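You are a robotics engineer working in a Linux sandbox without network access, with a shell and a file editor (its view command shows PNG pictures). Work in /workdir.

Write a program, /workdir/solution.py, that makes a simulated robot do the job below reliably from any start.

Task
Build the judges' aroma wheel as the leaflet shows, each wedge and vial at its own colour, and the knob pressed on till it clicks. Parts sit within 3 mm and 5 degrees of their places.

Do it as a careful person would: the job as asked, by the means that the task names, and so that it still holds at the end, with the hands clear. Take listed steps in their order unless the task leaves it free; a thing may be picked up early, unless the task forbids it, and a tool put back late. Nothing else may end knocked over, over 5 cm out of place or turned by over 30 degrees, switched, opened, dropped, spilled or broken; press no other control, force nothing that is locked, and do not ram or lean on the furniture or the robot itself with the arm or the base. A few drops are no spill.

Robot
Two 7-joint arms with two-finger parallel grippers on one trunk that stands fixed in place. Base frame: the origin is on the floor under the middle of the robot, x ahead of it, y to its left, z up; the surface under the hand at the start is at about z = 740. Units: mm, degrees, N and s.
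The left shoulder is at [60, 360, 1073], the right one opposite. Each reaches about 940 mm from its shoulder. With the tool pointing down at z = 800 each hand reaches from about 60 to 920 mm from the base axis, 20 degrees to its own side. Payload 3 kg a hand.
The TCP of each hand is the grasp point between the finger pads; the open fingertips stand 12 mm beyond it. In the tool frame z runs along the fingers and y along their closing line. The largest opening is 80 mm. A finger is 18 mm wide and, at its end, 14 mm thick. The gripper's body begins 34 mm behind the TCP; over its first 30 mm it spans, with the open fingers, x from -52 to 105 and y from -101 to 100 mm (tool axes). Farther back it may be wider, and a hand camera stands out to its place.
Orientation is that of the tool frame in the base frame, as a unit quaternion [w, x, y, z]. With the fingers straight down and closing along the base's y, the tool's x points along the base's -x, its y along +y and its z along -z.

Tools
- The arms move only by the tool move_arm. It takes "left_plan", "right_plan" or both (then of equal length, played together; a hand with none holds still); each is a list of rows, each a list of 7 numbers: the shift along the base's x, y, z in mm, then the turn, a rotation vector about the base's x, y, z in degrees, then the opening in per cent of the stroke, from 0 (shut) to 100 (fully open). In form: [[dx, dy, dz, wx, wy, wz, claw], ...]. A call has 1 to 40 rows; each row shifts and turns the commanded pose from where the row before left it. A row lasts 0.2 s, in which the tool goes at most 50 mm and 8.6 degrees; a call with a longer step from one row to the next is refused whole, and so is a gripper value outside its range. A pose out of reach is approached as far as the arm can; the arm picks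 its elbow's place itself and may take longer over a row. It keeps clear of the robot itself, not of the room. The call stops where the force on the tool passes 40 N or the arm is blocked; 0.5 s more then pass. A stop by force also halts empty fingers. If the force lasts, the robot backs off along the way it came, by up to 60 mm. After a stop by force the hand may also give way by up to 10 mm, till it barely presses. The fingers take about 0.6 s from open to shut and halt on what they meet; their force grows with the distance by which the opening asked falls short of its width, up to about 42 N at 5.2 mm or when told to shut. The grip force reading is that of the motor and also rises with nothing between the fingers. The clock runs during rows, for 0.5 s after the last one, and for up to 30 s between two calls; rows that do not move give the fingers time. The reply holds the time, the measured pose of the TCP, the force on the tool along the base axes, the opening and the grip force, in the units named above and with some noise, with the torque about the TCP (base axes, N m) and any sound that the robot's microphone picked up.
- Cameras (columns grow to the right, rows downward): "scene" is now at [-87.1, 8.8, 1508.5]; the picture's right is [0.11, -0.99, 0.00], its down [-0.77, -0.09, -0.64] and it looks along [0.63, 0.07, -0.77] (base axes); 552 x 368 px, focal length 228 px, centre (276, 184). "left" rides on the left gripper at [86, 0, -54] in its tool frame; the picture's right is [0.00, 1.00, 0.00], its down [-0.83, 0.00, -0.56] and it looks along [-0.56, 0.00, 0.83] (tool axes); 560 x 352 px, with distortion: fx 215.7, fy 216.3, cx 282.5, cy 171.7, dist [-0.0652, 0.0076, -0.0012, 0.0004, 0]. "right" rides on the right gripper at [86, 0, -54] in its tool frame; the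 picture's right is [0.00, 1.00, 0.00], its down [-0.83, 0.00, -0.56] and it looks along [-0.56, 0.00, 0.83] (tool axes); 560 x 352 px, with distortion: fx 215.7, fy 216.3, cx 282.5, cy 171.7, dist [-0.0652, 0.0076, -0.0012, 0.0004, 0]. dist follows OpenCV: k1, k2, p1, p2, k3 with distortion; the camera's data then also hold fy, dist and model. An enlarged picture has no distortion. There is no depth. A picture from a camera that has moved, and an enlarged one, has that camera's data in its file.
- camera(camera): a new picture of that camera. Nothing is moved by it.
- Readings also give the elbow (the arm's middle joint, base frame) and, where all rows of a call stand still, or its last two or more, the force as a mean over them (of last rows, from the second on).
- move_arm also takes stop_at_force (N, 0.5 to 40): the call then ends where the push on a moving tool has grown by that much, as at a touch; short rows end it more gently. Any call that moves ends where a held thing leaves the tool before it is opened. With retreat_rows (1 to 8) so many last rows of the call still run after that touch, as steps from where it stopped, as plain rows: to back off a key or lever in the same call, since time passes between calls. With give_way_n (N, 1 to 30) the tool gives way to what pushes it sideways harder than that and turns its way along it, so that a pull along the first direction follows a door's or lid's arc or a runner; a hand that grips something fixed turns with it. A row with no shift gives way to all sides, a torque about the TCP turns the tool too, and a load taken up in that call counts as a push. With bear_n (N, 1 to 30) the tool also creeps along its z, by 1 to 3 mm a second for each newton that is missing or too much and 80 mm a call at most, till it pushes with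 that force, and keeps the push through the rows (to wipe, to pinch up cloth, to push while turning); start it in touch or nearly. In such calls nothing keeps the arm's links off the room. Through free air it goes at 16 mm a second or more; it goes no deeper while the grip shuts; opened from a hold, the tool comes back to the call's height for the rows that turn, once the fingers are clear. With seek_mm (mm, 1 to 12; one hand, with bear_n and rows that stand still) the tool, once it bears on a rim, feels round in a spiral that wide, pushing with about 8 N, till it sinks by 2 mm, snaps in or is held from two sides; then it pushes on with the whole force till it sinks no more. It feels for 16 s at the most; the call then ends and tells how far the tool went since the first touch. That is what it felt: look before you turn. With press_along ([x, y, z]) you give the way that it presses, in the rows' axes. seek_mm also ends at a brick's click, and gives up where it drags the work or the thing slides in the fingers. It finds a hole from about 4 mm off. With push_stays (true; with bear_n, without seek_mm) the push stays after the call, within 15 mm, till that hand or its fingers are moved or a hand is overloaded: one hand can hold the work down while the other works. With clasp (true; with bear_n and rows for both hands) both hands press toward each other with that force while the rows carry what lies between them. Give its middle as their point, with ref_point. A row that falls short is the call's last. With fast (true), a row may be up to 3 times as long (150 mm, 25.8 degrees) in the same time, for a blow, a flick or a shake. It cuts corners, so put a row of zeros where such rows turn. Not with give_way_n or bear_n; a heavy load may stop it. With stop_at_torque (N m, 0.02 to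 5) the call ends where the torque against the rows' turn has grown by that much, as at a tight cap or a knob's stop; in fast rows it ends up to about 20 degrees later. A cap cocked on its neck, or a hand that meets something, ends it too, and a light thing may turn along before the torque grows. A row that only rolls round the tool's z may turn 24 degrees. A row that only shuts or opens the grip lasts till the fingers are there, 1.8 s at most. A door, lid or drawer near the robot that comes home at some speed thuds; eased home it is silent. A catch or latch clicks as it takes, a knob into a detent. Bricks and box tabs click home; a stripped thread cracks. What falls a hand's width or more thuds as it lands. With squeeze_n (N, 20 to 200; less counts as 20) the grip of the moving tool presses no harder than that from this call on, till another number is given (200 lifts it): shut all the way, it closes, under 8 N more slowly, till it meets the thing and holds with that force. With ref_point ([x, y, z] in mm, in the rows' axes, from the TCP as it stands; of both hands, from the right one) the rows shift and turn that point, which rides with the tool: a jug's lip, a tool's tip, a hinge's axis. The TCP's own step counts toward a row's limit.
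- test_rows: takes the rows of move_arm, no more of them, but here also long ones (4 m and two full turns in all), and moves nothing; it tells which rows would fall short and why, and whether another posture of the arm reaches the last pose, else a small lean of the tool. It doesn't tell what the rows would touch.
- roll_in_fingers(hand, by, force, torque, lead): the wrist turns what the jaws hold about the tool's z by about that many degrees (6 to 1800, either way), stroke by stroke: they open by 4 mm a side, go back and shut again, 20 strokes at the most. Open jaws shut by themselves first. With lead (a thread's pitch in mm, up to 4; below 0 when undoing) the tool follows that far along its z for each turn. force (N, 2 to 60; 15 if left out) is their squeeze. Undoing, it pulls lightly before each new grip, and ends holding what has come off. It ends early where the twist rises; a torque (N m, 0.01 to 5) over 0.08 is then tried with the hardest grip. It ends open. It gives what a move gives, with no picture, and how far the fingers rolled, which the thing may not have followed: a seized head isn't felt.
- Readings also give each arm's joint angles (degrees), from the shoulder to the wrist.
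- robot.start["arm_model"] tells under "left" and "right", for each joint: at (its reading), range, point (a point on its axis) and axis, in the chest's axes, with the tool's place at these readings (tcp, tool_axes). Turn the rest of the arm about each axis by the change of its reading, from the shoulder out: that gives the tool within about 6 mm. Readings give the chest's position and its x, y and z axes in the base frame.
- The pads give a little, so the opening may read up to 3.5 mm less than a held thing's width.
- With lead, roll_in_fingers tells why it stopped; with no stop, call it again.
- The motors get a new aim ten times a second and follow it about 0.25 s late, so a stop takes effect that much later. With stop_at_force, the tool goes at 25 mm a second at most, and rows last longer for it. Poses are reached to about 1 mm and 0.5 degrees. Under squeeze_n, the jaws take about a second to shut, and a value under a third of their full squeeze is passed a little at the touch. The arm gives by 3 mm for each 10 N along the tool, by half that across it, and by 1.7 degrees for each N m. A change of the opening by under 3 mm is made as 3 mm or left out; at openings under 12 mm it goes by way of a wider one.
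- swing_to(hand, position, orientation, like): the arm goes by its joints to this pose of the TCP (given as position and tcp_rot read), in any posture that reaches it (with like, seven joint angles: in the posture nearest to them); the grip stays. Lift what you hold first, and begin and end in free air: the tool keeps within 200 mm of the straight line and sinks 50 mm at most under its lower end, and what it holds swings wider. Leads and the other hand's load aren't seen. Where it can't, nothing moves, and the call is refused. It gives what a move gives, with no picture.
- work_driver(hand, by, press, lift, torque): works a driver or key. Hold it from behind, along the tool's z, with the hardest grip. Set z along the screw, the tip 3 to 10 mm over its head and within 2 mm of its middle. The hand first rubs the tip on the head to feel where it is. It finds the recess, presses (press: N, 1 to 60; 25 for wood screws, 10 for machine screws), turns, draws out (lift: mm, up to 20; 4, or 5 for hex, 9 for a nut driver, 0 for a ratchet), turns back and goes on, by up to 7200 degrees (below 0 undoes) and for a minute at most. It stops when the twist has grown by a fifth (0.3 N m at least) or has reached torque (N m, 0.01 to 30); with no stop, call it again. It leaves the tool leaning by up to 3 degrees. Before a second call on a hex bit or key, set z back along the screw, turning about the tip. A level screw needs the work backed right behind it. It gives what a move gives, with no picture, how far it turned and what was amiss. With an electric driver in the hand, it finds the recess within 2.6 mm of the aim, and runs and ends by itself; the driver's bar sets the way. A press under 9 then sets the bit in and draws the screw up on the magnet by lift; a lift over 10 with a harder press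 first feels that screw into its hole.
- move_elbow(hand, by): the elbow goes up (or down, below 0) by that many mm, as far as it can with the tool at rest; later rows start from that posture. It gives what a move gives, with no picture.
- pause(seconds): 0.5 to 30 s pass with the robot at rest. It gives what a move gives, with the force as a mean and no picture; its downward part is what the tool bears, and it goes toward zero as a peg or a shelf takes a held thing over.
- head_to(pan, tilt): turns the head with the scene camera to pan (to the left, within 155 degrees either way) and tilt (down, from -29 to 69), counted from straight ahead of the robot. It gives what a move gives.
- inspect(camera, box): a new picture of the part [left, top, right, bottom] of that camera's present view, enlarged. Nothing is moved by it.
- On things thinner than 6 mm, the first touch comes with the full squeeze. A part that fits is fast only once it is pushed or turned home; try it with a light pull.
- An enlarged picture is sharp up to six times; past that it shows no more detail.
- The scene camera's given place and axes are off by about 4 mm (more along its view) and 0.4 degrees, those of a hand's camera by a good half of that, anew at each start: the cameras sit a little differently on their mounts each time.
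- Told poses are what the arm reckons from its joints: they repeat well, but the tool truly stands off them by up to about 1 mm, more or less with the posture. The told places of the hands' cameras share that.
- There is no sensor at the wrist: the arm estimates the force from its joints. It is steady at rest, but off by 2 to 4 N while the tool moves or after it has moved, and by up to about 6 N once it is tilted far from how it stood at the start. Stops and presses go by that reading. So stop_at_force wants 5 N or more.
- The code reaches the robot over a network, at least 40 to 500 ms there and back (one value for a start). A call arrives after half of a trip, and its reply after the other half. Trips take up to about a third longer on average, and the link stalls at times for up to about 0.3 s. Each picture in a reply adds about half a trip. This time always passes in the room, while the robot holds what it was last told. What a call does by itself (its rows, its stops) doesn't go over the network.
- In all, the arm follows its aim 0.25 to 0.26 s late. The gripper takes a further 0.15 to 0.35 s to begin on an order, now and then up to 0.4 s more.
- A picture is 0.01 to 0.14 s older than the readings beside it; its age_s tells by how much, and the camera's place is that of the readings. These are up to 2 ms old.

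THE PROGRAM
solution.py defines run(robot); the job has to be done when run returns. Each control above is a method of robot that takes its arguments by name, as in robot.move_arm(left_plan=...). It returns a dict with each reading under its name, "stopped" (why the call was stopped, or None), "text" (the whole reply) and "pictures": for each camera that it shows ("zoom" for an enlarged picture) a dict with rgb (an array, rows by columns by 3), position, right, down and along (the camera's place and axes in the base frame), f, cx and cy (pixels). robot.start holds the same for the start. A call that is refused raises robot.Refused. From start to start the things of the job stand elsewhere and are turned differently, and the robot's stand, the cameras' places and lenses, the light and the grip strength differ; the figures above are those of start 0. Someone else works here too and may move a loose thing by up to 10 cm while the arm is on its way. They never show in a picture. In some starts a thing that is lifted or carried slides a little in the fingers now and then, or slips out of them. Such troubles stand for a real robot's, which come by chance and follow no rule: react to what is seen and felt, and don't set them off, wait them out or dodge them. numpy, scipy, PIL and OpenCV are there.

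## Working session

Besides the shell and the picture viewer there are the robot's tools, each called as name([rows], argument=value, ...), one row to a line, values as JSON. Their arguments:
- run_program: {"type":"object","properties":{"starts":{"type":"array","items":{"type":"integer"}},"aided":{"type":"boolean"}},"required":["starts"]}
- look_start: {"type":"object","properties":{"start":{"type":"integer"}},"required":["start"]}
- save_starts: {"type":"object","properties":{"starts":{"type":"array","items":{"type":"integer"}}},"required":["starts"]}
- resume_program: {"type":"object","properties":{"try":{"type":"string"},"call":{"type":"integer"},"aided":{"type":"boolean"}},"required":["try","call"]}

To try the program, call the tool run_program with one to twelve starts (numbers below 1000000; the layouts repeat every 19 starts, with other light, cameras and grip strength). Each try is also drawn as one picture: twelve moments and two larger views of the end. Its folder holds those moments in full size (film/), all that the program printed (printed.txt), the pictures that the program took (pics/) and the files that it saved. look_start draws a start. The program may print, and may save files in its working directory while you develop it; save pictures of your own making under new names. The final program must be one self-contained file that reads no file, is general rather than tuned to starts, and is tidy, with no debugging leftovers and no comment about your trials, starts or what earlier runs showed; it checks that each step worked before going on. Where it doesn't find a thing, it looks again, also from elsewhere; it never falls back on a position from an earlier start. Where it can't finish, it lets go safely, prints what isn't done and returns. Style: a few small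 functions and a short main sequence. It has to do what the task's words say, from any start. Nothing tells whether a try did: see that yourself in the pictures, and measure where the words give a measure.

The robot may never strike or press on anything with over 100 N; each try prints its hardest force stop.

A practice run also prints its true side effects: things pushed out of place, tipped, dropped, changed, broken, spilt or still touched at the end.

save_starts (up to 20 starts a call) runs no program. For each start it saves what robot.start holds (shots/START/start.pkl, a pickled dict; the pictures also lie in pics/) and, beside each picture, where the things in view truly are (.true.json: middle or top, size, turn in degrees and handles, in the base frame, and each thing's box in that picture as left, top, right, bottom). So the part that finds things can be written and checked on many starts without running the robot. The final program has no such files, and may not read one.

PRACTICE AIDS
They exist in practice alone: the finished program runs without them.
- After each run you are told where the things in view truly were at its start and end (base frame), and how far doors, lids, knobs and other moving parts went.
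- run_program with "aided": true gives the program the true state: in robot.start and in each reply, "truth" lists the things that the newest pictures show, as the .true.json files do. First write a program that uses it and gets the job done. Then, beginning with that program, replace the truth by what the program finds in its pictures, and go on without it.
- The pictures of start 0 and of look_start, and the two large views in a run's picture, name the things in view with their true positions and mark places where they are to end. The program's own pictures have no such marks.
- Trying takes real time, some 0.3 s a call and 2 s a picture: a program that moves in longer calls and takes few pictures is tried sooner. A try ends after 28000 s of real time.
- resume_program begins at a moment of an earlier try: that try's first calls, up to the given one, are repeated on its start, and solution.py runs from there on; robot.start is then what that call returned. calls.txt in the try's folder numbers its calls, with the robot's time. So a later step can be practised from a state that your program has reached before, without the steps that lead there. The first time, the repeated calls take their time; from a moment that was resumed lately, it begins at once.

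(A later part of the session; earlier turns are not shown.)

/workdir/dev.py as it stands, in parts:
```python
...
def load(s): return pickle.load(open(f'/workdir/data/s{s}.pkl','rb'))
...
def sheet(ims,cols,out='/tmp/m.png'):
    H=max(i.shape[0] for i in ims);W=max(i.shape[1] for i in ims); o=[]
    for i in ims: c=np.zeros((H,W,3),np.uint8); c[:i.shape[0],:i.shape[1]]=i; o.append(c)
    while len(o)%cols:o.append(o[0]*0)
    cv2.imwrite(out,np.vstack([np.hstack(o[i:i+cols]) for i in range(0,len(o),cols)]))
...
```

```bash
cd /workdir && cat src/b_vision.py src/c_find.py
```

```text
# ---------------------------------------------------------------- vision

HUES = {"purple": (-81, 18), "red": (-3, 9), "yellow": (50, 9), "green": (133, 22), "brown": (19, 5),
        "hub": (48, 14), "knob": (36, 7), "rack": (28, 5)}


class View:
    """An undistorted picture with its camera."""

    def __init__(self, picture, shift=0.0):
        axes = np.array([picture["right"], picture["down"], picture["along"]])
        self.axes = Rotation.from_matrix(axes).as_matrix()
        self.eye = np.array(picture["position"]) + shift
        self.f, self.centre = picture["f"], np.array([picture["cx"], picture["cy"]]) - 0.5
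        self.rgb = np.array(picture["rgb"], np.float32)

    def project(self, points):
        p = (np.atleast_2d(points) - self.eye) @ self.axes.T
        return self.centre + self.f * p[..., :2] / np.maximum(p[..., 2:], 1)

    def lift(self, pixel, z):
        """The point at height z that the pixel shows."""
        way = np.r_[(np.asarray(pixel) - self.centre) / self.f, 1] @ self.axes
        return self.eye + way * (z - self.eye[2]) / min(way[2], -1e-3)

    def scale(self, point):
        return self.f / max((point - self.eye) @ self.axes[2], 1)

    def shows(self, points, margin=2):
        uv = self.project(points)
        return ((uv > margin) & (uv < np.array(self.rgb.shape[1::-1]) - 1 - margin)).all(1)

    def read(self, image, points, *layer):
        u, v = self.project(points).round().astype(int).transpose(-1, *range(points.ndim - 1))
        return image[(*layer, v.clip(0, len(self.rgb) - 1), u.clip(0, self.rgb.shape[1] - 1))]

    @functools.cache
    def tint(self, name):
        """How well each pixel has the thing's colour, with the table taken as white."""
        light = self.rgb.sum(2)
        grey = np.ptp(self.rgb, axis=2) < 0.12 * light
        white = np.median(self.rgb[grey & (light >= np.percentile(light[grey], 70))], axis=0)
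        hsv = cv2.cvtColor(cv2.GaussianBlur(self.rgb, (0, 0), 0.8) / white.astype(np.float32), cv2.COLOR_RGB2HSV)
        hue, width = HUES[name.split()[0]]
        return np.clip(2 - abs(wrap(hsv[..., 0] - hue)) / width, 0, 1) * np.clip(hsv[..., 1] * 10 - 0.8, 0, 1)

    @functools.cache
    def edge_maps(self, blur):
        """Edge strength, from 0 to 1, for eight directions of the normal."""
        smooth = cv2.GaussianBlur(self.rgb, (0, 0), blur)
        gy, gx = np.gradient(smooth * blur, axis=(0, 1))
        slopes = np.stack([np.linalg.norm(gx * np.cos(a) + gy * np.sin(a), axis=2) for a in np.arange(8) * np.pi / 8])
        maps = np.maximum(slopes - np.roll(slopes, 4, axis=0), 0) / (slopes.max(0) + 6)
        maps[:, [0, -1]] = maps[:, :, [0, -1]] = 0.2
        return maps


def nearest_edges(view, points, ways, window):
    """For each model point: its pixel, the normal there, the shift to the picture's edge, its strength."""
    uv = view.project(points)
    normal = (view.project(points + 0.1 * ways) - uv)[:, ::-1] * [1, -1]
    normal /= np.linalg.norm(normal, axis=1, keepdims=True) + 1e-9
    steps = np.arange(-np.ceil(2 * window) - 3, np.ceil(2 * window) + 3.1, 0.5)
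    at = (uv[:, None] + steps[:, None] * normal[:, None]).transpose(2, 0, 1)[::-1]
    colours = np.stack([map_coordinates(view.rgb[..., k], at, order=1, mode="nearest") for k in range(3)], -1)
    slope = np.linalg.norm(gaussian_filter1d(colours, 1.6, axis=1, order=1), axis=2) * 2
    peaks = np.where(slope >= maximum_filter(slope, (1, 3)), slope, 0)
    k = (np.sqrt(peaks) * np.exp(-0.5 * (steps / window) ** 2))[:, 1:-1].argmax(1) + 1
    a, b, c = (slope[np.arange(len(k)), k + i] for i in (-1, 0, 1))
    return uv, normal, steps[k] + 0.25 * (a - c) / np.minimum(a - 2 * b + c, -1e-6), b


def twisted(T, twist, pivot):
    """T shifted (mm) and turned (degrees) by the twist, which is given in the pivot's frame."""
    step = frame(twist[:3])
    step[:3, :3] = Rotation.from_rotvec(twist[3:], degrees=True).as_matrix()
    return pivot @ step @ np.linalg.inv(pivot) @ T


def refine(view, shape, T, spread, others=(), reach=4.0, pivot=None):
    """Fit the shape's edges to the picture. Returns the pose and the share of edges that were found."""
    pivot = frame(carry(T, shape.middle)) if pivot is None else pivot
    scale, twist = view.scale(carry(T, shape.middle)), np.zeros(6)
    fine = max(0.8, 0.35 * scale)
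    for window in np.geomspace(max(reach * scale, fine), fine, 6):
        now = twisted(T, twist, pivot)
        points, ways = shape.outline(now, view.eye, others)
        inside = view.shows(points)
        if inside.sum() < 12:
            return T, 0.0
        points, ways = points[inside], ways[inside]
        uv, normal, shift, strength = nearest_edges(view, points, ways, window)
        J = np.stack([((view.project(carry(twisted(np.eye(4), d, pivot), points)) - uv) * normal).sum(1)
                      for d in 0.01 * np.eye(6)], 1) / 0.01
        step = np.zeros(6)
        for soft in (1.5, 1, 0.6, 0.5):
            weight = np.minimum(strength / 8, 1) / (1 + ((shift - J @ step) / (soft * window)) ** 2) ** 2
            weight *= 60 / len(shift) / fine ** 2
            prior = 1 / np.square(spread)
            step = np.linalg.solve(J.T @ (J * weight[:, None]) + np.diag(prior), J.T @ (weight * shift) - prior * twist)
        twist += step
    found = (abs(shift - J @ step) < 1.3 * fine) * np.clip(strength / 3 - 0.6, 0, 1)
    return twisted(T, twist, pivot), found.mean()


def slide(view, name, T, reach, step, others=()):
    """Try all level shifts of the pose within reach. Returns the best score and pose."""
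    shape = shape_of(name)
    grid = np.arange(-reach, reach + 0.1, step)
    shifts = block(grid, grid, (0,))[:, None]
    points, ways = shape.outline(T, view.eye, others)
    if len(points) < 12:
        return 0.0, T
    points, ways = points[::1 + len(points) // 150], ways[::1 + len(points) // 150]
    along = view.project(points + 0.1 * ways) - view.project(points)
    bins = np.round(heading(along.T) / 22.5 + 4).astype(int) % 8
    middle = carry(T, shape.middle)
    maps = view.edge_maps(max(round(0.7 * step * view.scale(middle)), 0.8))
    score = view.read(maps, points + shifts, bins).mean(1)
    if name.split()[0] in HUES:
        out = points[::2] + 5 * (points[::2] - middle) / np.linalg.norm(points[::2] - middle, axis=1)[:, None]
        out = out[np.isinf(shape.entry(T, view.eye, out - view.eye))]
        inner, outer = (view.read(view.tint(name), p + shifts).sum(1) / max(len(p), 1) for p in (carry(T, shape.core), out))
        score = score * np.maximum(inner - 0.5 * outer, 0)
    return score.max(), moved(T, shifts[score.argmax(), 0])


def blobs(view, name, z, count):
    """Points at height z where the picture shows most of the thing's colour in a patch of its size."""
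    size = 0.4 * shape_of(name).radius * view.scale(view.lift(np.array(view.rgb.shape[1::-1]) / 2, z))
    tint = view.tint(name)
    heat = cv2.GaussianBlur(tint, (0, 0), size) - 0.5 * cv2.GaussianBlur(tint, (0, 0), 3 * size)
    v, u = np.nonzero((heat > 0.1) & (heat == maximum_filter(heat, int(2 * size) + 1)))
    return [view.lift((u[k], v[k]), z) for k in np.argsort(-heat[v, u])[:count]]


# ---------------------------------------------------------------- finding things

UPRIGHT = np.eye(4)
RESTS = {    # the ways a thing can rest on the table, and the turns to try for each
    "wedge": [(UPRIGHT, range(0, 360, 12))],
    "hub": [(UPRIGHT, [0])],
    "knob": [(UPRIGHT, [0]), (frame((0, 0, 13.4), pitch=88.3), range(0, 360, 15))],
    "vial": [(UPRIGHT, [0]), (frame((0, 0, 10.8), pitch=89.7), range(0, 360, 15))],
    "rack": [(UPRIGHT, range(0, 180, 4))],
}
ON_TABLE = (20, 20, 0.5, 0.1, 0.1, 15)    # how far a fit may shift and turn a resting thing


def placed(world, *without):
    return [(shape_of(name), T) for name, T in world.items() if name not in without]


def overlaps(name, T, world):
    """Whether the thing would stand where another one is, or out of the work area."""
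    core = carry(T, shape_of(name).core)
    for other, where in world.items():
        if other != name and not (kind(name) == "vial" and other == "rack" and T[2, 2] > 0.9):
            inside = shape_of(other).entry(where, core, np.tile([0, 0, 1.0], (len(core), 1)), inset=1) < np.inf
            if inside.mean() > 0.3:
                return True
    away = T[:2, 3] - world["base"][:2, 3]
    return abs(away[0]) > 400 or abs(away[1]) > 700


def search(view, name, world):
    """The best pose for the thing in this picture, and its score."""
    shape, trials = shape_of(name), []
    reach = max(6, 0.2 * shape.radius)
    for rest, turns in RESTS[kind(name)]:
        middle = carry(rest, shape.middle)
        for at in blobs(view, name, TABLE + middle[2], 14 if len(turns) == 1 else 6):
            poses = [frame((*at[:2], TABLE), turn) @ moved(rest, -middle * [1, 1, 0]) for turn in turns]
            if not overlaps(name, poses[0], world):
                tried = [slide(view, name, T, reach, reach / 5) for T in poses]
                trials += sorted(tried, key=lambda t: -t[0])[:3]
    best = 0.0, None
    for _, T in sorted(trials, key=lambda t: -t[0])[:8]:
        others = placed(world, name)
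        T, found = refine(view, shape, T, ON_TABLE, others, reach=2)
        score = found * slide(view, name, T, 0, 1, others)[0]
        if score > best[0] and not overlaps(name, T, world):
            best = score, T
    return best


def find_base(view):
    """The base is where the five colours lie round a centre, inside and on the rim."""
    tints = [cv2.GaussianBlur(view.tint(c), (0, 0), 1) for c in COLOURS]
    centres = block(np.arange(300, 950, 5), np.arange(-500, 500, 5), (TABLE,))
    best = 0.0, None
    for turn in range(0, 360, 6):
        marks = [carry(frame(yaw=turn + 72 * k), [[64, 0, FLOOR], [102, 37, 20], [102, -37, 20]]) for k in range(5)]
        score = np.prod([view.read(t, centres[:, None] + m) @ [0.6, 0.2, 0.2] for t, m in zip(tints, marks)], axis=0)
        if score.max() > best[0]:
            best = score.max(), frame(centres[score.argmax()], turn)
    return best[0] ** 0.2, best[1]


def find_leaflet(view, base):
    """The leaflet leans behind the base and faces the robot."""
    trials = [slide(view, "leaflet", frame(base[:3, 3] + [250, y, 0], turn), 130, 5)
              for y in (-130, 130) for turn in range(-20, 21, 3)]
    fits = [refine(view, SHAPES["leaflet"], T, ON_TABLE, reach=8) for _, T in sorted(trials, key=lambda t: -t[0])[:3]]
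    return max(fits, key=lambda f: f[1])[::-1]
```

```bash
cd /workdir && cat dev.py devlib.py t2.py; cat solution.py; cat runs/009_start0/printed.txt
```

```text
import sys,glob,pickle,time,json
for f in sorted(glob.glob('/workdir/src/[a-e]_*.py')): exec(compile(open(f).read(),f,'exec'),globals())
def true_pose(t):
    n=t['name']; c=np.array(t['centre'],float); y=t['yaw']
    if 'wedge' in n: return n, frame([c[0],c[1],t['foot_top_z'][0]],y-90)@frame([7.1,0,0])
    if 'rack' in n: return 'rack',frame([c[0],c[1],740],y)
    if 'vial' in n: return n.replace(' aroma',''),frame(c,y,-t['tilt'])@frame([0,0,-31])
    if 'hub' in n: return 'hub',frame(c,y,-t['tilt'])@frame([0,0,-10])
    if 'knob' in n: return 'knob',frame(c,y,-t['tilt'])@frame([0,0,-30])
    if 'base' in n: return 'base',frame([c[0],c[1],740],y-90)
    return 'leaflet',frame([c[0],c[1],740],y+90)@frame([-96,0,0])
def truth(s):
    th={}
    for c in ['scene','left','right']:
        for t in json.load(open(f'/workdir/shots/{s}/pics/000_{c}.true.json'))['things']: th[t['name']]=t
    try: th.update(pickle.load(open(f'/workdir/data/s{s}.pkl','rb'))['truth'])
    except Exception: pass
    return dict(true_pose(t) for t in th.values())
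def load(s): return pickle.load(open(f'/workdir/data/s{s}.pkl','rb'))
def overlay(view,things,sc=2,label='',others=()):
    im=cv2.resize(np.ascontiguousarray(view.rgb[...,::-1]).astype(np.uint8),None,fx=sc,fy=sc,interpolation=cv2.INTER_CUBIC)
    for shape,T in things:
        p,_=shape.outline(T,view.eye,others)
        if len(p):
            for u,v in (view.project(p)+.5)*sc-.5:
                if abs(u)+abs(v)<1e4: cv2.circle(im,(int(round(u)),int(round(v))),1 if sc>=1.5 else 0,(255,255,0),-1)
    cv2.putText(im,label,(3,14),0,.5,(0,255,255)); return im
def sheet(ims,cols,out='/tmp/m.png'):
    H=max(i.shape[0] for i in ims);W=max(i.shape[1] for i in ims); o=[]
    for i in ims: c=np.zeros((H,W,3),np.uint8); c[:i.shape[0],:i.shape[1]]=i; o.append(c)
    while len(o)%cols:o.append(o[0]*0)
    cv2.imwrite(out,np.vstack([np.hstack(o[i:i+cols]) for i in range(0,len(o),cols)]))
np.set_printoptions(precision=2,suppress=True,linewidth=200)
import numpy as np, cv2, pickle
from scipy.spatial.transform import Rotation as Rot
DOWN=Rot.from_quat([0,1,0,0])
def Rz(a): return Rot.from_euler('z',a,degrees=True)
def down(yaw=0,pitch=0): return Rz(yaw)*Rot.from_euler('y',pitch,degrees=True)*DOWN
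class Arm:
    def __init__(s,robot,side):
        s.robot,s.side=robot,side; s.read(robot.start); s.claw=100
    def read(s,r):
        s.r=r; s.p=np.array(r[s.side+'_position'],float); q=r[s.side+'_tcp_rot']; s.R=Rot.from_quat([*q[1:],q[0]])
        s.F=np.array(r[s.side+'_force']); s.open=r[s.side+'_opening']
    def go(s,p=None,R=None,claw=None,step=40,rstep=8,hold=0,**kw):
        d=np.zeros(3) if p is None else np.array(p,float)-s.p
        w=np.zeros(3) if R is None else (R*s.R.inv()).as_rotvec(degrees=True)
        if claw is not None: s.claw=claw
        n=int(max(1,np.ceil(np.linalg.norm(d)/step),np.ceil(np.linalg.norm(w)/rstep)))
        rows=[[*map(float,d/n),*map(float,w/n),s.claw]]*n+[[0,0,0,0,0,0,s.claw]]*hold
        while rows:
            r=s.robot.move_arm(**{s.side+'_plan':rows[:40]},**kw); rows=rows[40:]
            s.read(r)
            if r['stopped']: print('STOP',r['stopped']); break
        return r
def project(pic,P):
    d=np.atleast_2d(P)-pic['position']; x,y,z=d@pic['right'],d@pic['down'],d@pic['along']; x=x/z;y=y/z
    if 'dist' in pic:
        k1,k2,p1,p2,k3=pic['dist']; r=x*x+y*y; g=1+k1*r+k2*r*r+k3*r**3
        x,y=x*g+2*p1*x*y+p2*(r+2*x*x),y*g+p1*(r+2*y*y)+2*p2*x*y
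    return np.c_[pic['cx']+pic['f']*x,pic['cy']+pic.get('fy',pic['f'])*y]
def zoom(robot,arm,P,rad,log,tag):
    pic=robot.camera(camera=arm.side)['pictures'][arm.side] if not hasattr(arm,'cam') else None
    u,v=project(pic,P)[0]; h=max(rad*pic['f']/np.linalg.norm(np.array(P)-pic['position']),30); w=h*560/352
    box=[int(max(0,u-w)),int(max(0,v-h)),int(min(560,u+w)),int(min(352,v+h))]
    r=robot.inspect(camera=arm.side,box=box)
    log.append(dict(tag=tag,full=pic,zoom=r['pictures']['zoom'],box=box,p=arm.p.copy(),q=arm.R.as_quat(),side=arm.side,truth=r.get('truth')))
from dev import *
ims=[]
for s in ([int(a) for a in sys.argv[1:]] or [s for s in range(19) if s!=13]):
    d=load(s); tr=truth(s); t0=time.time()
    V={t:View(d[t]['pic']) for t in ('full','left','right','mid','over')}
    sb,B=find_base(V['full']); _,B=slide(V['mid'],'base',B,8,1.5); B,qb=refine(V['mid'],SHAPES['base'],B,ON_TABLE,reach=2)
    off=(B-tr['base'])[:3,3]; w={'base':B}
    ql,w['leaflet']=find_leaflet(V['mid'],B)
    out=f'{s} base {sb:.2f} {qb:.2f} {off[:2]} {heading(B[:,0]):.1f} leaf {ql:.2f}'+(f" {(w['leaflet']-tr['leaflet'])[:2,3]-off[:2]} {heading(w['leaflet'][:,0])-heading(tr['leaflet'][:,0]):.1f}" if 'leaflet' in tr else '')+' |'
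    for n in [c+' wedge' for c in COLOURS]+['rack','hub','knob']+[c+' vial' for c in COLOURS]:
        r=sorted([search(V[t],n,w) for t in ('left','right')],key=lambda t:-t[0]); sc,T=r[0]
        if T is None: out+=f' {n} NONE!'; continue
        w[n]=T; sh=shape_of(n); e=np.linalg.norm(carry(T,sh.middle)-carry(tr[n],sh.middle)-off); ax=0 if kind(n) in('wedge','rack') else 2
        a=np.degrees(np.arccos(np.clip(T[:3,ax]@tr[n][:3,ax],-1,1))); a=min(a,180-a) if n=='rack' else a
        out+=f' {n[0]}{kind(n)[0]}{sc*100:.0f}/{r[1][0]*100:.0f}'+(f'(BAD {e:.0f},{a:.0f})' if e>9 or a>6 else '')
    print(out,'%.0fs'%(time.time()-t0),flush=True)
    ims+=[overlay(V[t],placed(w),1.5,str(s)) for t in ('mid','right')]
sheet(ims[:6],2)
import numpy as np, cv2, pickle
from scipy.spatial.transform import Rotation as Rot
DOWN=Rot.from_quat([0,1,0,0])
def Rz(a): return Rot.from_euler('z',a,degrees=True)
def down(yaw=0,pitch=0): return Rz(yaw)*Rot.from_euler('y',pitch,degrees=True)*DOWN
class Arm:
    def __init__(s,robot,side):
        s.robot,s.side=robot,side; s.read(robot.start); s.claw=100
    def read(s,r):
        s.r=r; s.p=np.array(r[s.side+'_position'],float); q=r[s.side+'_tcp_rot']; s.R=Rot.from_quat([*q[1:],q[0]])
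        s.F=np.array(r[s.side+'_force']); s.open=r[s.side+'_opening']
    def go(s,p=None,R=None,claw=None,step=40,rstep=8,hold=0,**kw):
        d=np.zeros(3) if p is None else np.array(p,float)-s.p
        w=np.zeros(3) if R is None else (R*s.R.inv()).as_rotvec(degrees=True)
        if claw is not None: s.claw=claw
        n=int(max(1,np.ceil(np.linalg.norm(d)/step),np.ceil(np.linalg.norm(w)/rstep)))
        rows=[[*map(float,d/n),*map(float,w/n),s.claw]]*n+[[0,0,0,0,0,0,s.claw]]*hold
        while rows:
            r=s.robot.move_arm(**{s.side+'_plan':rows[:40]},**kw); rows=rows[40:]
            s.read(r)
            if r['stopped']: print('STOP',r['stopped']); break
        return r
def project(pic,P):
    d=np.atleast_2d(P)-pic['position']; x,y,z=d@pic['right'],d@pic['down'],d@pic['along']; x=x/z;y=y/z
    if 'dist' in pic:
        k1,k2,p1,p2,k3=pic['dist']; r=x*x+y*y; g=1+k1*r+k2*r*r+k3*r**3
        x,y=x*g+2*p1*x*y+p2*(r+2*x*x),y*g+p1*(r+2*y*y)+2*p2*x*y
    return np.c_[pic['cx']+pic['f']*x,pic['cy']+pic.get('fy',pic['f'])*y]
def zoom(robot,arm,P,rad,log,tag):
    pic=robot.camera(camera=arm.side)['pictures'][arm.side] if not hasattr(arm,'cam') else None
    u,v=project(pic,P)[0]; h=max(rad*pic['f']/np.linalg.norm(np.array(P)-pic['position']),30); w=h*560/352
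    box=[int(max(0,u-w)),int(max(0,v-h)),int(min(560,u+w)),int(min(352,v+h))]
    r=robot.inspect(camera=arm.side,box=box)
    log.append(dict(tag=tag,full=pic,zoom=r['pictures']['zoom'],box=box,p=arm.p.copy(),q=arm.R.as_quat(),side=arm.side,truth=r.get('truth')))
def run(robot):
    T={t['name']:t for t in robot.start['truth']}
    L,R=Arm(robot,'left'),Arm(robot,'right'); log={}
    def shot(cam,box,tag):
        r=robot.inspect(camera=cam,box=box); log[tag]=dict(pic=r['pictures']['zoom'],p=R.p.copy(),q=R.R.as_quat(),open=R.open,truth=r.get('truth'))
    def show(tag,r): print(tag,r['time_s'],r['right_position'],r['right_force'],r['right_opening'],r['right_finger_force'],r['stopped'],[l for l in r['text'].split('\n') if not l.startswith(('left','right','chest','head','time'))])
    L.go([400,600,1080])
    print(robot.test_rows(right_plan=[[100,0,-200,0,0,0,100],[250,0,0,0,0,0,100],[-250,0,0,0,0,-170,100]]))
    print(robot.test_rows(right_plan=[[100,0,-200,0,0,0,100],[0,0,0,0,0,200,100]]))
    show('go',R.go([420,0,900],down(0,0)))
    shot('right',[150,200,410,350],'fingers')
    shot('right',[150,220,230,300],'fingersA');shot('right',[335,220,415,300],'fingersB')
    for d in ([0,0,0],[0,0,0],[.3,0,0],[.3,0,0],[0,.5,0],[0,.5,0],[0,0,-.5],[-1,0,0],[0,-1,0],[0,0,0]):
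        r=robot.move_arm(right_plan=[d+[0,0,0,100]]); R.read(r); print(d,r['right_position'],r['right_tcp_rot'])
    off=np.array([0,1.4,0])
    def grab(n,at,yaw,w,box,pitch=0):
        R.go(np.r_[R.p[:2],900]); R.go(np.r_[at[:2],900],down(yaw,pitch),claw=(w+16)/.8); show('down',R.go(at,down(yaw,pitch),step=25,hold=1))
        r=R.go(claw=0,hold=2,squeeze_n=200); show('shut',r)
        show('up',R.go(at+[0,0,80],step=25)); shot('right',box,n)
    grab('wedge',np.array([711.6,-206.3,765]),79-72+0,34,[110,130,455,345])
    a=np.radians(252); c=np.array([609.6,1.44,0]); tgt=c+[63.3*np.cos(a),63.3*np.sin(a),779]
    R.go(tgt+[0,0,66],down(7+173-90)); R.go(None,down(180)); show('hover',R.go(tgt+[0,0,22],down(180),hold=1)); shot('right',[0,0,560,350],'wedge hover')
    show('near',R.go(tgt+[0,0,10],down(180),hold=1));shot('right',[0,0,560,350],'wedge near')
    show('set',R.go(tgt-[0,0,4],down(180),step=3,stop_at_force=6))
    show('open',R.go(claw=55,hold=2)); R.go(tgt+[0,0,70]); shot('right',[100,50,460,300],'wedge set'); print(log['wedge set']['truth'])
    R.go(None,down(90))
    grab('vial',np.array([594,-166.5,796]),0,22,[200,150,365,300])
    R.go(tgt*[1,1,0]+[0,0,850],down(30)); shot('right',[190,120,375,300],'vial hover')
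    show('set',R.go(tgt*[1,1,0]+[0,0,805],down(30),step=4,stop_at_force=6))
    show('open',R.go(claw=45,hold=2)); R.go(tgt+[0,0,110]); shot('right',[180,80,380,250],'vial set'); print([t for t in log['vial set']['truth'] if 'red' in t['name']])
    grab('hub',np.array([694.3,-339,760]),20,28,[190,180,375,330])
    R.go([694,-339,765],down(20)); show('set',R.go([694,-339,757],step=3,stop_at_force=6)); R.go(claw=55,hold=2)
    R.go(np.r_[R.p[:2],900])
    k=np.array([716,-548,757.5])+20*np.array([np.cos(np.radians(-85)),np.sin(np.radians(-85)),0])
    grab('knob',k,95,30,[170,120,395,330],-10)
    pickle.dump(log,open('log.pkl','wb'))
{'stopped': None, 'text': 'right hand would fall short: row 2, 3 (row 2: the arm is stretched; short by 46.0 mm and 0.0 degrees; another posture of the arm reaches the last pose)', 'right hand would fall short': 'row 2, 3 (row 2: the arm is stretched; short by 46.0 mm and 0.0 degrees; another posture of the arm reaches the last pose)', 'truth': [{'name': 'purple wedge', 'centre': [698.0, 350.0, 754.0], 'size': [114.0, 87.0, 29.0], 'yaw': 172.0, 'tilt': 0, 'foot_top_z': [740.0, 769.0]}, {'name': 'purple aroma vial', 'centre': [447.0, -266.0, 771.0], 'size': [22.0, 22.0, 62.0], 'yaw': 141.0, 'tilt': 0, 'foot_top_z': [740.0, 802.0]}, {'name': 'red wedge', 'centre': [711.0, -215.0, 754.0], 'size': [114.0, 87.0, 29.0], 'yaw': 169.0, 'tilt': 0, 'foot_top_z': [740.0, 769.0]}, {'name': 'red aroma vial', 'centre': [594.0, -168.0, 771.0], 'size': [22.0, 22.0, 62.0], 'yaw': -119.0, 'tilt': 0, 'foot_top_z': [740.0, 802.0]}, {'name': 'yellow wedge', 'centre': [487.0, 197.0, 754.0], 'size': [114.0, 87.0, 29.0], 'yaw': -73.0, 'tilt': 0, 'foot_top_z': [740.0, 769.0]}, {'name': 'yellow aroma vial', 'centre': [369.0, -379.0, 771.0], 'size': [22.0, 22.0, 62.0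], 'yaw': 128.0, 'tilt': 0, 'foot_top_z': [740.0, 802.0]}, {'name': 'green wedge', 'centre': [368.0, 404.0, 754.0], 'size': [114.0, 87.0, 29.0], 'yaw': 27.0, 'tilt': 0, 'foot_top_z': [740.0, 769.0]}, {'name': 'green aroma vial', 'centre': [613.0, -317.0, 771.0], 'size': [22.0, 22.0, 62.0], 'yaw': -135.0, 'tilt': 0, 'foot_top_z': [740.0, 802.0]}, {'name': 'brown wedge', 'centre': [647.0, 207.0, 754.0], 'size': [114.0, 87.0, 29.0], 'yaw': -119.0, 'tilt': 0, 'foot_top_z': [740.0, 769.0]}, {'name': 'brown aroma vial', 'centre': [607.0, -248.0, 771.0], 'size': [22.0, 22.0, 62.0], 'yaw': -43.0, 'tilt': 0, 'foot_top_z': [740.0, 802.0]}, {'name': 'brass hub', 'centre': [694.0, -340.0, 750.0], 'size': [54.0, 54.0, 20.0], 'yaw': -102.0, 'tilt': 0, 'foot_top_z': [740.0, 760.0]}, {'name': 'centre knob', 'centre': [716.0, -549.0, 754.0], 'size': [30.0, 30.0, 60.0], 'yaw': 95.0, 'tilt': 88, 'foot_top_z': [738.0, 770.0]}, {'name': 'vial rack', 'centre': [545.0, -290.0, 751.0], 'size': [260.0, 44.0, 22.0], 'yaw': -90.0, 'tilt': 0, 'foot_top_z': [740.0, 762.0]}, {'name': 'aroma wheel base', 'centre': [610.0, 0.0, 769.0], 'size': [226.0, 226.0, 59.0], 'yaw': -90.0, 'tilt': 0, 'foot_top_z': [740.0, 799.0]}, {'name': 'leaflet', 'centre': [905.0, -75.0, 873.0], 'size': [420.0, 193.0, 265.0], 'yaw': -94.0, 'tilt': 0, 'foot_top_z': [740.0, 1005.0]}], 'pictures': {}}
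{'stopped': None, 'text': 'every row is in reach', 'every row is in reach': '', 'truth': [{'name': 'purple wedge', 'centre': [698.0, 350.0, 754.0], 'size': [114.0, 87.0, 29.0], 'yaw': 172.0, 'tilt': 0, 'foot_top_z': [740.0, 769.0]}, {'name': 'purple aroma vial', 'centre': [447.0, -266.0, 771.0], 'size': [22.0, 22.0, 62.0], 'yaw': 141.0, 'tilt': 0, 'foot_top_z': [740.0, 802.0]}, {'name': 'red wedge', 'centre': [711.0, -215.0, 754.0], 'size': [114.0, 87.0, 29.0], 'yaw': 169.0, 'tilt': 0, 'foot_top_z': [740.0, 769.0]}, {'name': 'red aroma vial', 'centre': [594.0, -168.0, 771.0], 'size': [22.0, 22.0, 62.0], 'yaw': -119.0, 'tilt': 0, 'foot_top_z': [740.0, 802.0]}, {'name': 'yellow wedge', 'centre': [487.0, 197.0, 754.0], 'size': [114.0, 87.0, 29.0], 'yaw': -73.0, 'tilt': 0, 'foot_top_z': [740.0, 769.0]}, {'name': 'yellow aroma vial', 'centre': [369.0, -379.0, 771.0], 'size': [22.0, 22.0, 62.0], 'yaw': 128.0, 'tilt': 0, 'foot_top_z': [740.0, 802.0]}, {'name': 'green wedge', 'centre': [368.0, 404.0, 754.0], 'size': [114.0, 87.0, 29.0], 'yaw': 27.0, 'tilt': 0, 'foot_top_z': [740.0, 769.0]}, {'name': 'green aroma vial', 'centre': [613.0, -317.0, 771.0], 'size': [22.0, 22.0, 62.0], 'yaw': -135.0, 'tilt': 0, 'foot_top_z': [740.0, 802.0]}, {'name': 'brown wedge', 'centre': [647.0, 207.0, 754.0], 'size': [114.0, 87.0, 29.0], 'yaw': -119.0, 'tilt': 0, 'foot_top_z': [740.0, 769.0]}, {'name': 'brown aroma vial', 'centre': [607.0, -248.0, 771.0], 'size': [22.0, 22.0, 62.0], 'yaw': -43.0, 'tilt': 0, 'foot_top_z': [740.0, 802.0]}, {'name': 'brass hub', 'centre': [694.0, -340.0, 750.0], 'size': [54.0, 54.0, 20.0], 'yaw': -102.0, 'tilt': 0, 'foot_top_z': [740.0, 760.0]}, {'name': 'centre knob', 'centre': [716.0, -549.0, 754.0], 'size': [30.0, 30.0, 60.0], 'yaw': 95.0, 'tilt': 88, 'foot_top_z':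 [738.0, 770.0]}, {'name': 'vial rack', 'centre': [545.0, -290.0, 751.0], 'size': [260.0, 44.0, 22.0], 'yaw': -90.0, 'tilt': 0, 'foot_top_z': [740.0, 762.0]}, {'name': 'aroma wheel base', 'centre': [610.0, 0.0, 769.0], 'size': [226.0, 226.0, 59.0], 'yaw': -90.0, 'tilt': 0, 'foot_top_z': [740.0, 799.0]}, {'name': 'leaflet', 'centre': [905.0, -75.0, 873.0], 'size': [420.0, 193.0, 265.0], 'yaw': -94.0, 'tilt': 0, 'foot_top_z': [740.0, 1005.0]}], 'pictures': {}}
go 5.5 [420.2, 0.7, 900.3] [1.8, 1.0, 0.2] 80.0 0.1 None []
[0, 0, 0] [420.3, 0.4, 900.1] [0.0, 0.0, 1.0, 0.0]
[0, 0, 0] [420.3, 0.4, 900.1] [0.0, 0.0, 1.0, 0.0]
[0.3, 0, 0] [420.3, 0.4, 900.1] [0.0, 0.0, 1.0, 0.0]
[0.3, 0, 0] [420.3, 0.4, 900.1] [0.0, 0.0, 1.0, 0.0]
[0, 0.5, 0] [420.3, 0.4, 900.1] [0.0, 0.0, 1.0, 0.0]
[0, 0.5, 0] [420.2, 1.7, 900.3] [0.0, 0.0, 1.0, 0.0]
[0, 0, -0.5] [420.9, 1.6, 899.4] [0.0, 0.0, 1.0, 0.0]
[-1, 0, 0] [419.6, 1.5, 899.5] [0.0, 0.0, 1.0, 0.0]
[0, -1, 0] [419.8, 0.4, 899.7] [0.0, 0.0, 1.0, 0.0]
[0, 0, 0] [419.8, 0.5, 899.7] [0.0, 0.0, 1.0, 0.0]
down 20.9 [711.8, -206.2, 764.4] [-1.2, -0.3, 1.3] 50.0 0.0 None []
shut 22.8 [711.8, -206.2, 764.7] [-1.3, -0.2, 1.3] 32.8 42.0 None []
up 24.3 [711.4, -206.3, 844.5] [0.2, 0.6, -2.9] 32.8 42.0 None []
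hover 31.9 [590.3, -58.9, 800.9] [0.5, 1.7, -0.8] 32.8 41.6 None []
near 33.4 [590.0, -58.8, 789.4] [1.3, 0.9, 0.1] 32.8 41.9 None []
STOP stopped in row 5 (right hand): the force on the tool changed by as much as was asked; the commanded pose now lies on the row's line, as far along as the tool got
set 35.4 [590.9, -59.6, 781.2] [0.1, -1.0, -2.7] 32.5 41.6 stopped in row 5 (right hand): the force on the tool changed by as much as was asked; the commanded pose now lies on the row's line, as far along as the tool got ["stopped in row 5 (right hand): the force on the tool changed by as much as was asked; the commanded pose now lies on the row's line, as far along as the tool got"]
open 37.1 [589.9, -58.7, 781.2] [0.4, 0.4, -1.0] 43.7 0.0 None []
[{'name': 'purple wedge', 'centre': [698.0, 350.0, 754.0], 'size': [114.0, 87.0, 29.0], 'yaw': 172.0, 'tilt': 0, 'foot_top_z': [740.0, 769.0]}, {'name': 'purple aroma vial', 'centre': [447.0, -266.0, 771.0], 'size': [22.0, 22.0, 62.0], 'yaw': 141.0, 'tilt': 0, 'foot_top_z': [740.0, 802.0]}, {'name': 'red wedge', 'centre': [593.0, -53.0, 768.0], 'size': [114.0, 87.0, 29.0], 'yaw': -18.0, 'tilt': 0, 'foot_top_z': [754.0, 783.0]}, {'name': 'red aroma vial', 'centre': [594.0, -168.0, 771.0], 'size': [22.0, 22.0, 62.0], 'yaw': -119.0, 'tilt': 0, 'foot_top_z': [740.0, 802.0]}, {'name': 'yellow wedge', 'centre': [487.0, 197.0, 754.0], 'size': [114.0, 87.0, 29.0], 'yaw': -73.0, 'tilt': 0, 'foot_top_z': [740.0, 769.0]}, {'name': 'yellow aroma vial', 'centre': [369.0, -379.0, 771.0], 'size': [22.0, 22.0, 62.0], 'yaw': 128.0, 'tilt': 0, 'foot_top_z': [740.0, 802.0]}, {'name': 'green wedge', 'centre': [368.0, 404.0, 754.0], 'size': [114.0, 87.0, 29.0], 'yaw': 27.0, 'tilt': 0, 'foot_top_z': [740.0, 769.0]}, {'name': 'green aroma vial', 'centre':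 [613.0, -317.0, 771.0], 'size': [22.0, 22.0, 62.0], 'yaw': -135.0, 'tilt': 0, 'foot_top_z': [740.0, 802.0]}, {'name': 'brown wedge', 'centre': [647.0, 207.0, 754.0], 'size': [114.0, 87.0, 29.0], 'yaw': -119.0, 'tilt': 0, 'foot_top_z': [740.0, 769.0]}, {'name': 'brown aroma vial', 'centre': [607.0, -248.0, 771.0], 'size': [22.0, 22.0, 62.0], 'yaw': -43.0, 'tilt': 0, 'foot_top_z': [740.0, 802.0]}, {'name': 'brass hub', 'centre': [694.0, -340.0, 750.0], 'size': [54.0, 54.0, 20.0], 'yaw': -102.0, 'tilt': 0, 'foot_top_z': [740.0, 760.0]}, {'name': 'centre knob', 'centre': [716.0, -549.0, 754.0], 'size': [30.0, 30.0, 60.0], 'yaw': 95.0, 'tilt': 88, 'foot_top_z': [738.0, 770.0]}, {'name': 'aroma wheel base', 'centre': [610.0, 0.0, 769.0], 'size': [226.0, 226.0, 59.0], 'yaw': -90.0, 'tilt': 0, 'foot_top_z': [740.0, 799.0]}, {'name': 'vial rack', 'centre': [545.0, -290.0, 751.0], 'size': [260.0, 44.0, 22.0], 'yaw': -90.0, 'tilt': 0, 'foot_top_z': [740.0, 762.0]}, {'name': 'leaflet', 'centre': [905.0, -75.0, 873.0], 'size': [420.0, 193.0, 265.0], 'yaw': -94.0, 'tilt': 0, 'foot_top_z': [740.0, 1005.0]}]
down 47.8 [594.6, -166.5, 796.4] [0.1, 1.0, -0.1] 37.6 0.1 None []
shut 49.5 [594.6, -166.5, 796.5] [-0.1, 1.0, 0.0] 21.2 42.3 None []
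up 51.0 [593.2, -167.7, 875.2] [-0.1, -0.2, -2.3] 21.2 41.8 None []
STOP stopped in row 10 (right hand): the force on the tool changed by as much as was asked; the commanded pose now lies on the row's line, as far along as the tool got
set 55.8 [589.7, -59.4, 819.5] [1.4, 0.1, -0.2] 21.2 42.4 stopped in row 10 (right hand): the force on the tool changed by as much as was asked; the commanded pose now lies on the row's line, as far along as the tool got ["stopped in row 10 (right hand): the force on the tool changed by as much as was asked; the commanded pose now lies on the row's line, as far along as the tool got"]
open 57.5 [589.7, -59.4, 819.5] [1.2, 0.3, -1.2] 36.1 0.1 None []
[{'name': 'red wedge', 'centre': [593.0, -53.0, 768.0], 'size': [114.0, 87.0, 29.0], 'yaw': -18.0, 'tilt': 0, 'foot_top_z': [754.0, 783.0]}, {'name': 'red aroma vial', 'centre': [590.0, -60.0, 794.0], 'size': [22.0, 22.0, 62.0], 'yaw': -89.0, 'tilt': 0, 'foot_top_z': [763.0, 825.0]}]
down 64.2 [693.9, -338.0, 759.8] [0.6, 1.0, 0.1] 44.1 0.1 None []
shut 65.9 [694.0, -338.2, 760.2] [0.7, 1.0, 0.5] 27.5 41.9 None []
up 67.4 [693.9, -339.7, 839.7] [0.7, 1.2, -1.5] 27.5 42.1 None []
STOP stopped in row 3 (right hand): the force on the tool changed by as much as was asked; the commanded pose now lies on the row's line, as far along as the tool got
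set 70.4 [694.6, -338.5, 760.3] [1.4, 0.6, 2.0] 27.5 42.0 stopped in row 3 (right hand): the force on the tool changed by as much as was asked; the commanded pose now lies on the row's line, as far along as the tool got ["stopped in row 3 (right hand): the force on the tool changed by as much as was asked; the commanded pose now lies on the row's line, as far along as the tool got"]
down 79.3 [718.1, -568.3, 757.1] [2.3, 0.4, 0.5] 46.6 0.0 None []
shut 81.0 [718.1, -568.3, 757.2] [2.1, 0.5, 0.8] 28.1 42.0 None []
up 82.5 [717.3, -567.2, 837.5] [0.8, 2.1, -0.9] 28.1 41.6 None []
```

```bash
cd /workdir && cat > t3.py <<'E'
from dev import *
log=pickle.load(open('runs/009_start0/log.pkl','rb'))
ims=[]
for k,v in log.items():
    p=v['pic']; print(k,p['rgb'].shape,round(p['f'],1),round(p['cx'],1),round(p['cy'],1),v['p'],v['open'])
    im=np.ascontiguousarray(p['rgb'][...,::-1]); s=min(480/im.shape[1],340/im.shape[0]); im=cv2.resize(im,None,fx=s,fy=s,interpolation=cv2.INTER_AREA); cv2.putText(im,k,(3,14),0,.5,(0,255,255)); ims.append(im)
sheet(ims,3)
E
python t3.py
```

```text
fingers (350, 560, 3) 432.1 286.0 -45.5 [420.2   0.7 900.3] 80.0
fingersA (350, 560, 3) 874.6 670.1 -197.1 [420.2   0.7 900.3] 80.0
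fingersB (350, 560, 3) 876.5 -110.4 -197.5 [420.2   0.7 900.3] 80.0
wedge (350, 560, 3) 320.7 280.4 66.4 [ 711.4 -206.3  844.5] 32.8
wedge hover (350, 560, 3) 187.2 283.4 170.1 [590.3 -58.9 800.9] 32.8
wedge near (350, 560, 3) 187.2 283.4 170.1 [590.  -58.8 789.4] 32.8
wedge set (350, 560, 3) 282.0 284.1 169.3 [590.3 -58.5 848.6] 43.7
vial (350, 560, 3) 488.8 280.0 49.4 [ 593.2 -167.7  875.2] 21.2
vial hover (350, 560, 3) 407.4 280.1 98.7 [590.7 -58.  851.1] 21.2
vial set (350, 560, 3) 434.2 285.4 188.6 [589.3 -58.9 888.5] 36.1
hub (350, 560, 3) 477.9 280.1 -18.5 [ 693.9 -339.7  839.7] 27.5
knob (350, 560, 3) 343.3 280.1 83.6 [ 717.3 -567.2  837.5] 28.1
```

View /tmp/m.png

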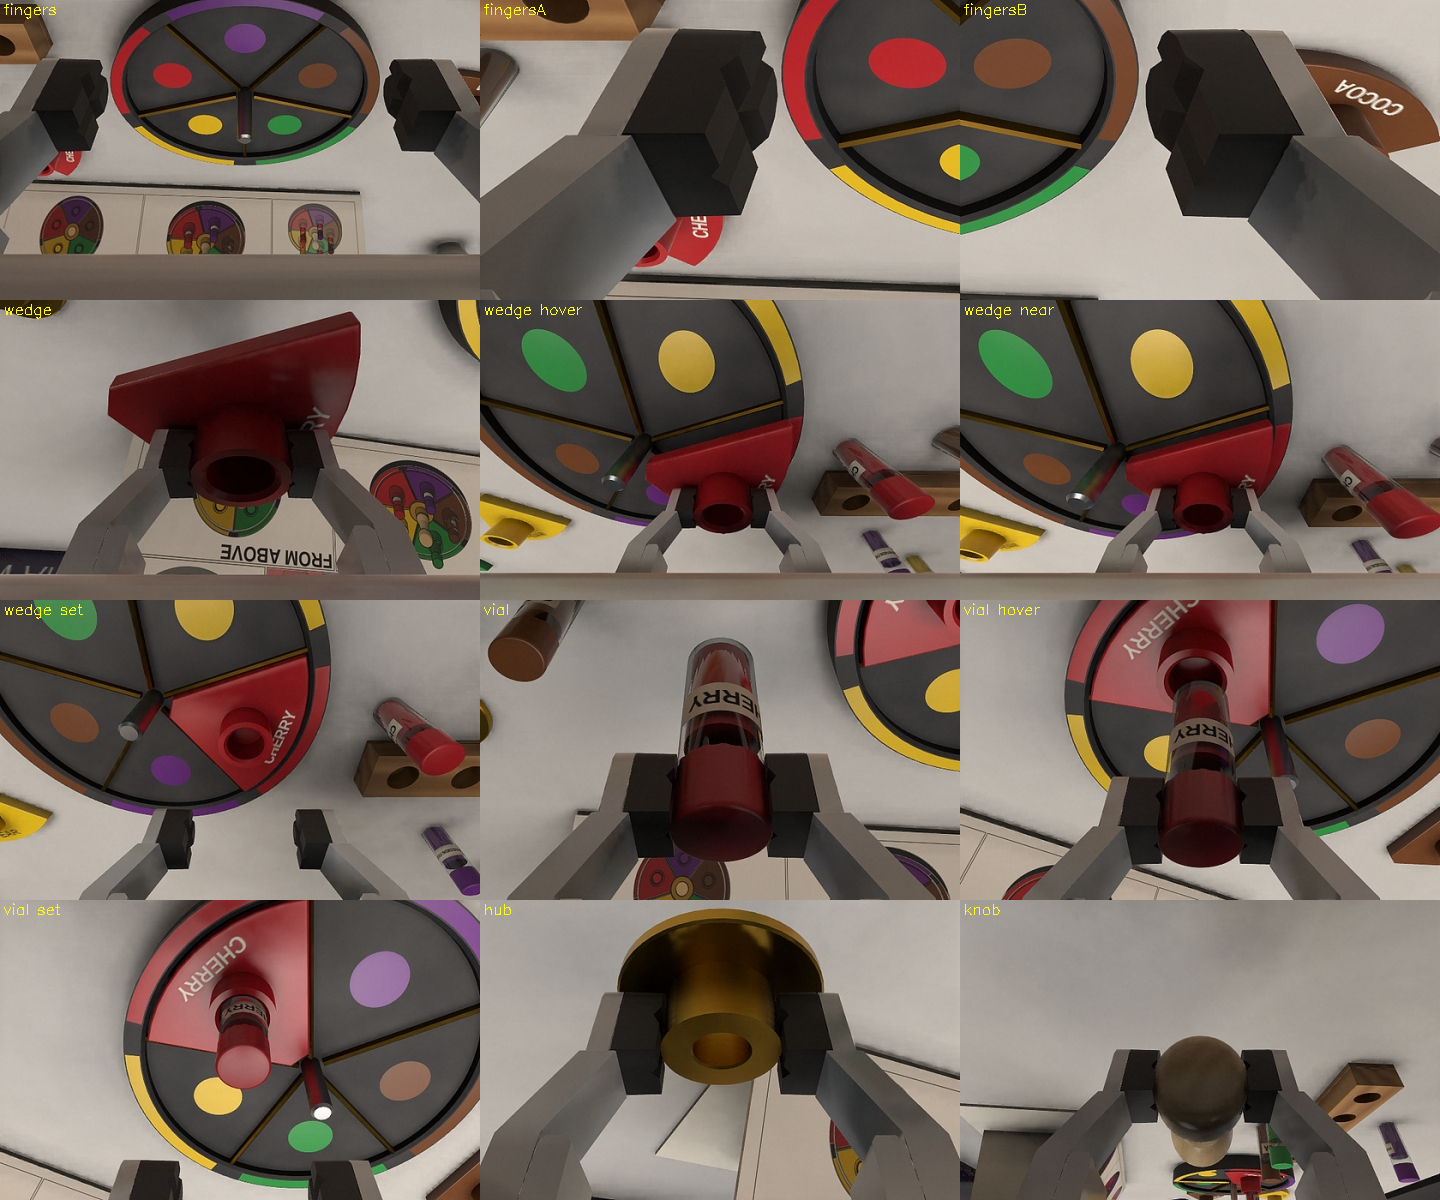

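View /workdir/start0/pics/000_scene.png

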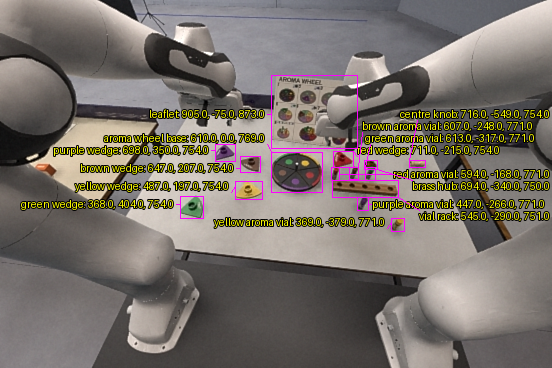

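```bash
cd /workdir && cat > t4.py <<'E'
from dev import *
d=load(3); print(d.keys()); print({k:(v if k!='pic' else list(v)) for k,v in d['fingersL'].items() if k!='truth'})
ims=[]
for s in (0,3,7):
    d=load(s)
    for k in ('fingersL','fingersR'):
        p=d[k]['pic']; ims.append(np.ascontiguousarray(p['rgb'][...,::-1])); print(s,k,p['f'],p['position'])
sheet(ims,2)
log=pickle.load(open('runs/009_start0/log.pkl','rb'))
a=[cv2.resize(np.ascontiguousarray(255*(log[k]['pic']['rgb'][...,::-1]/255)**.6).astype(np.uint8)[:, sl],None,fx=2,fy=2,interpolation=cv2.INTER_CUBIC) for k,sl in (('fingersA',slice(60,400)),('fingersB',slice(170,510)))]
sheet(a,2,'/tmp/n.png')
E
python t4.py
```

```text
dict_keys(['full', 'left', 'right', 'mid', 'fingersL', 'fingersR', 'overfull', 'over', 'truth'])
{'pic': ['position', 'right', 'down', 'along', 'f', 'cx', 'cy', 'age_s', 'rgb'], 'L': (array([ 399.4,  599.9, 1079.7]), array([ 0.  ,  0.98, -0.  , -0.17])), 'R': (array([ 400.5, -599.2, 1079.5]), array([-0.  ,  0.99, -0.  , -0.17]))}
0 fingersL 432.1 [ 337.5  599.8 1160.9]
0 fingersR 432.1 [ 338.2 -597.3 1160.6]
3 fingersL 432.1 [ 338.9  600.8 1160.9]
3 fingersR 432.1 [ 338.3 -600.9 1160.1]
7 fingersL 432.1 [ 336.8  599.6 1161.1]
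7 fingersR 432.1 [ 338.3 -598.9 1161.2]
```

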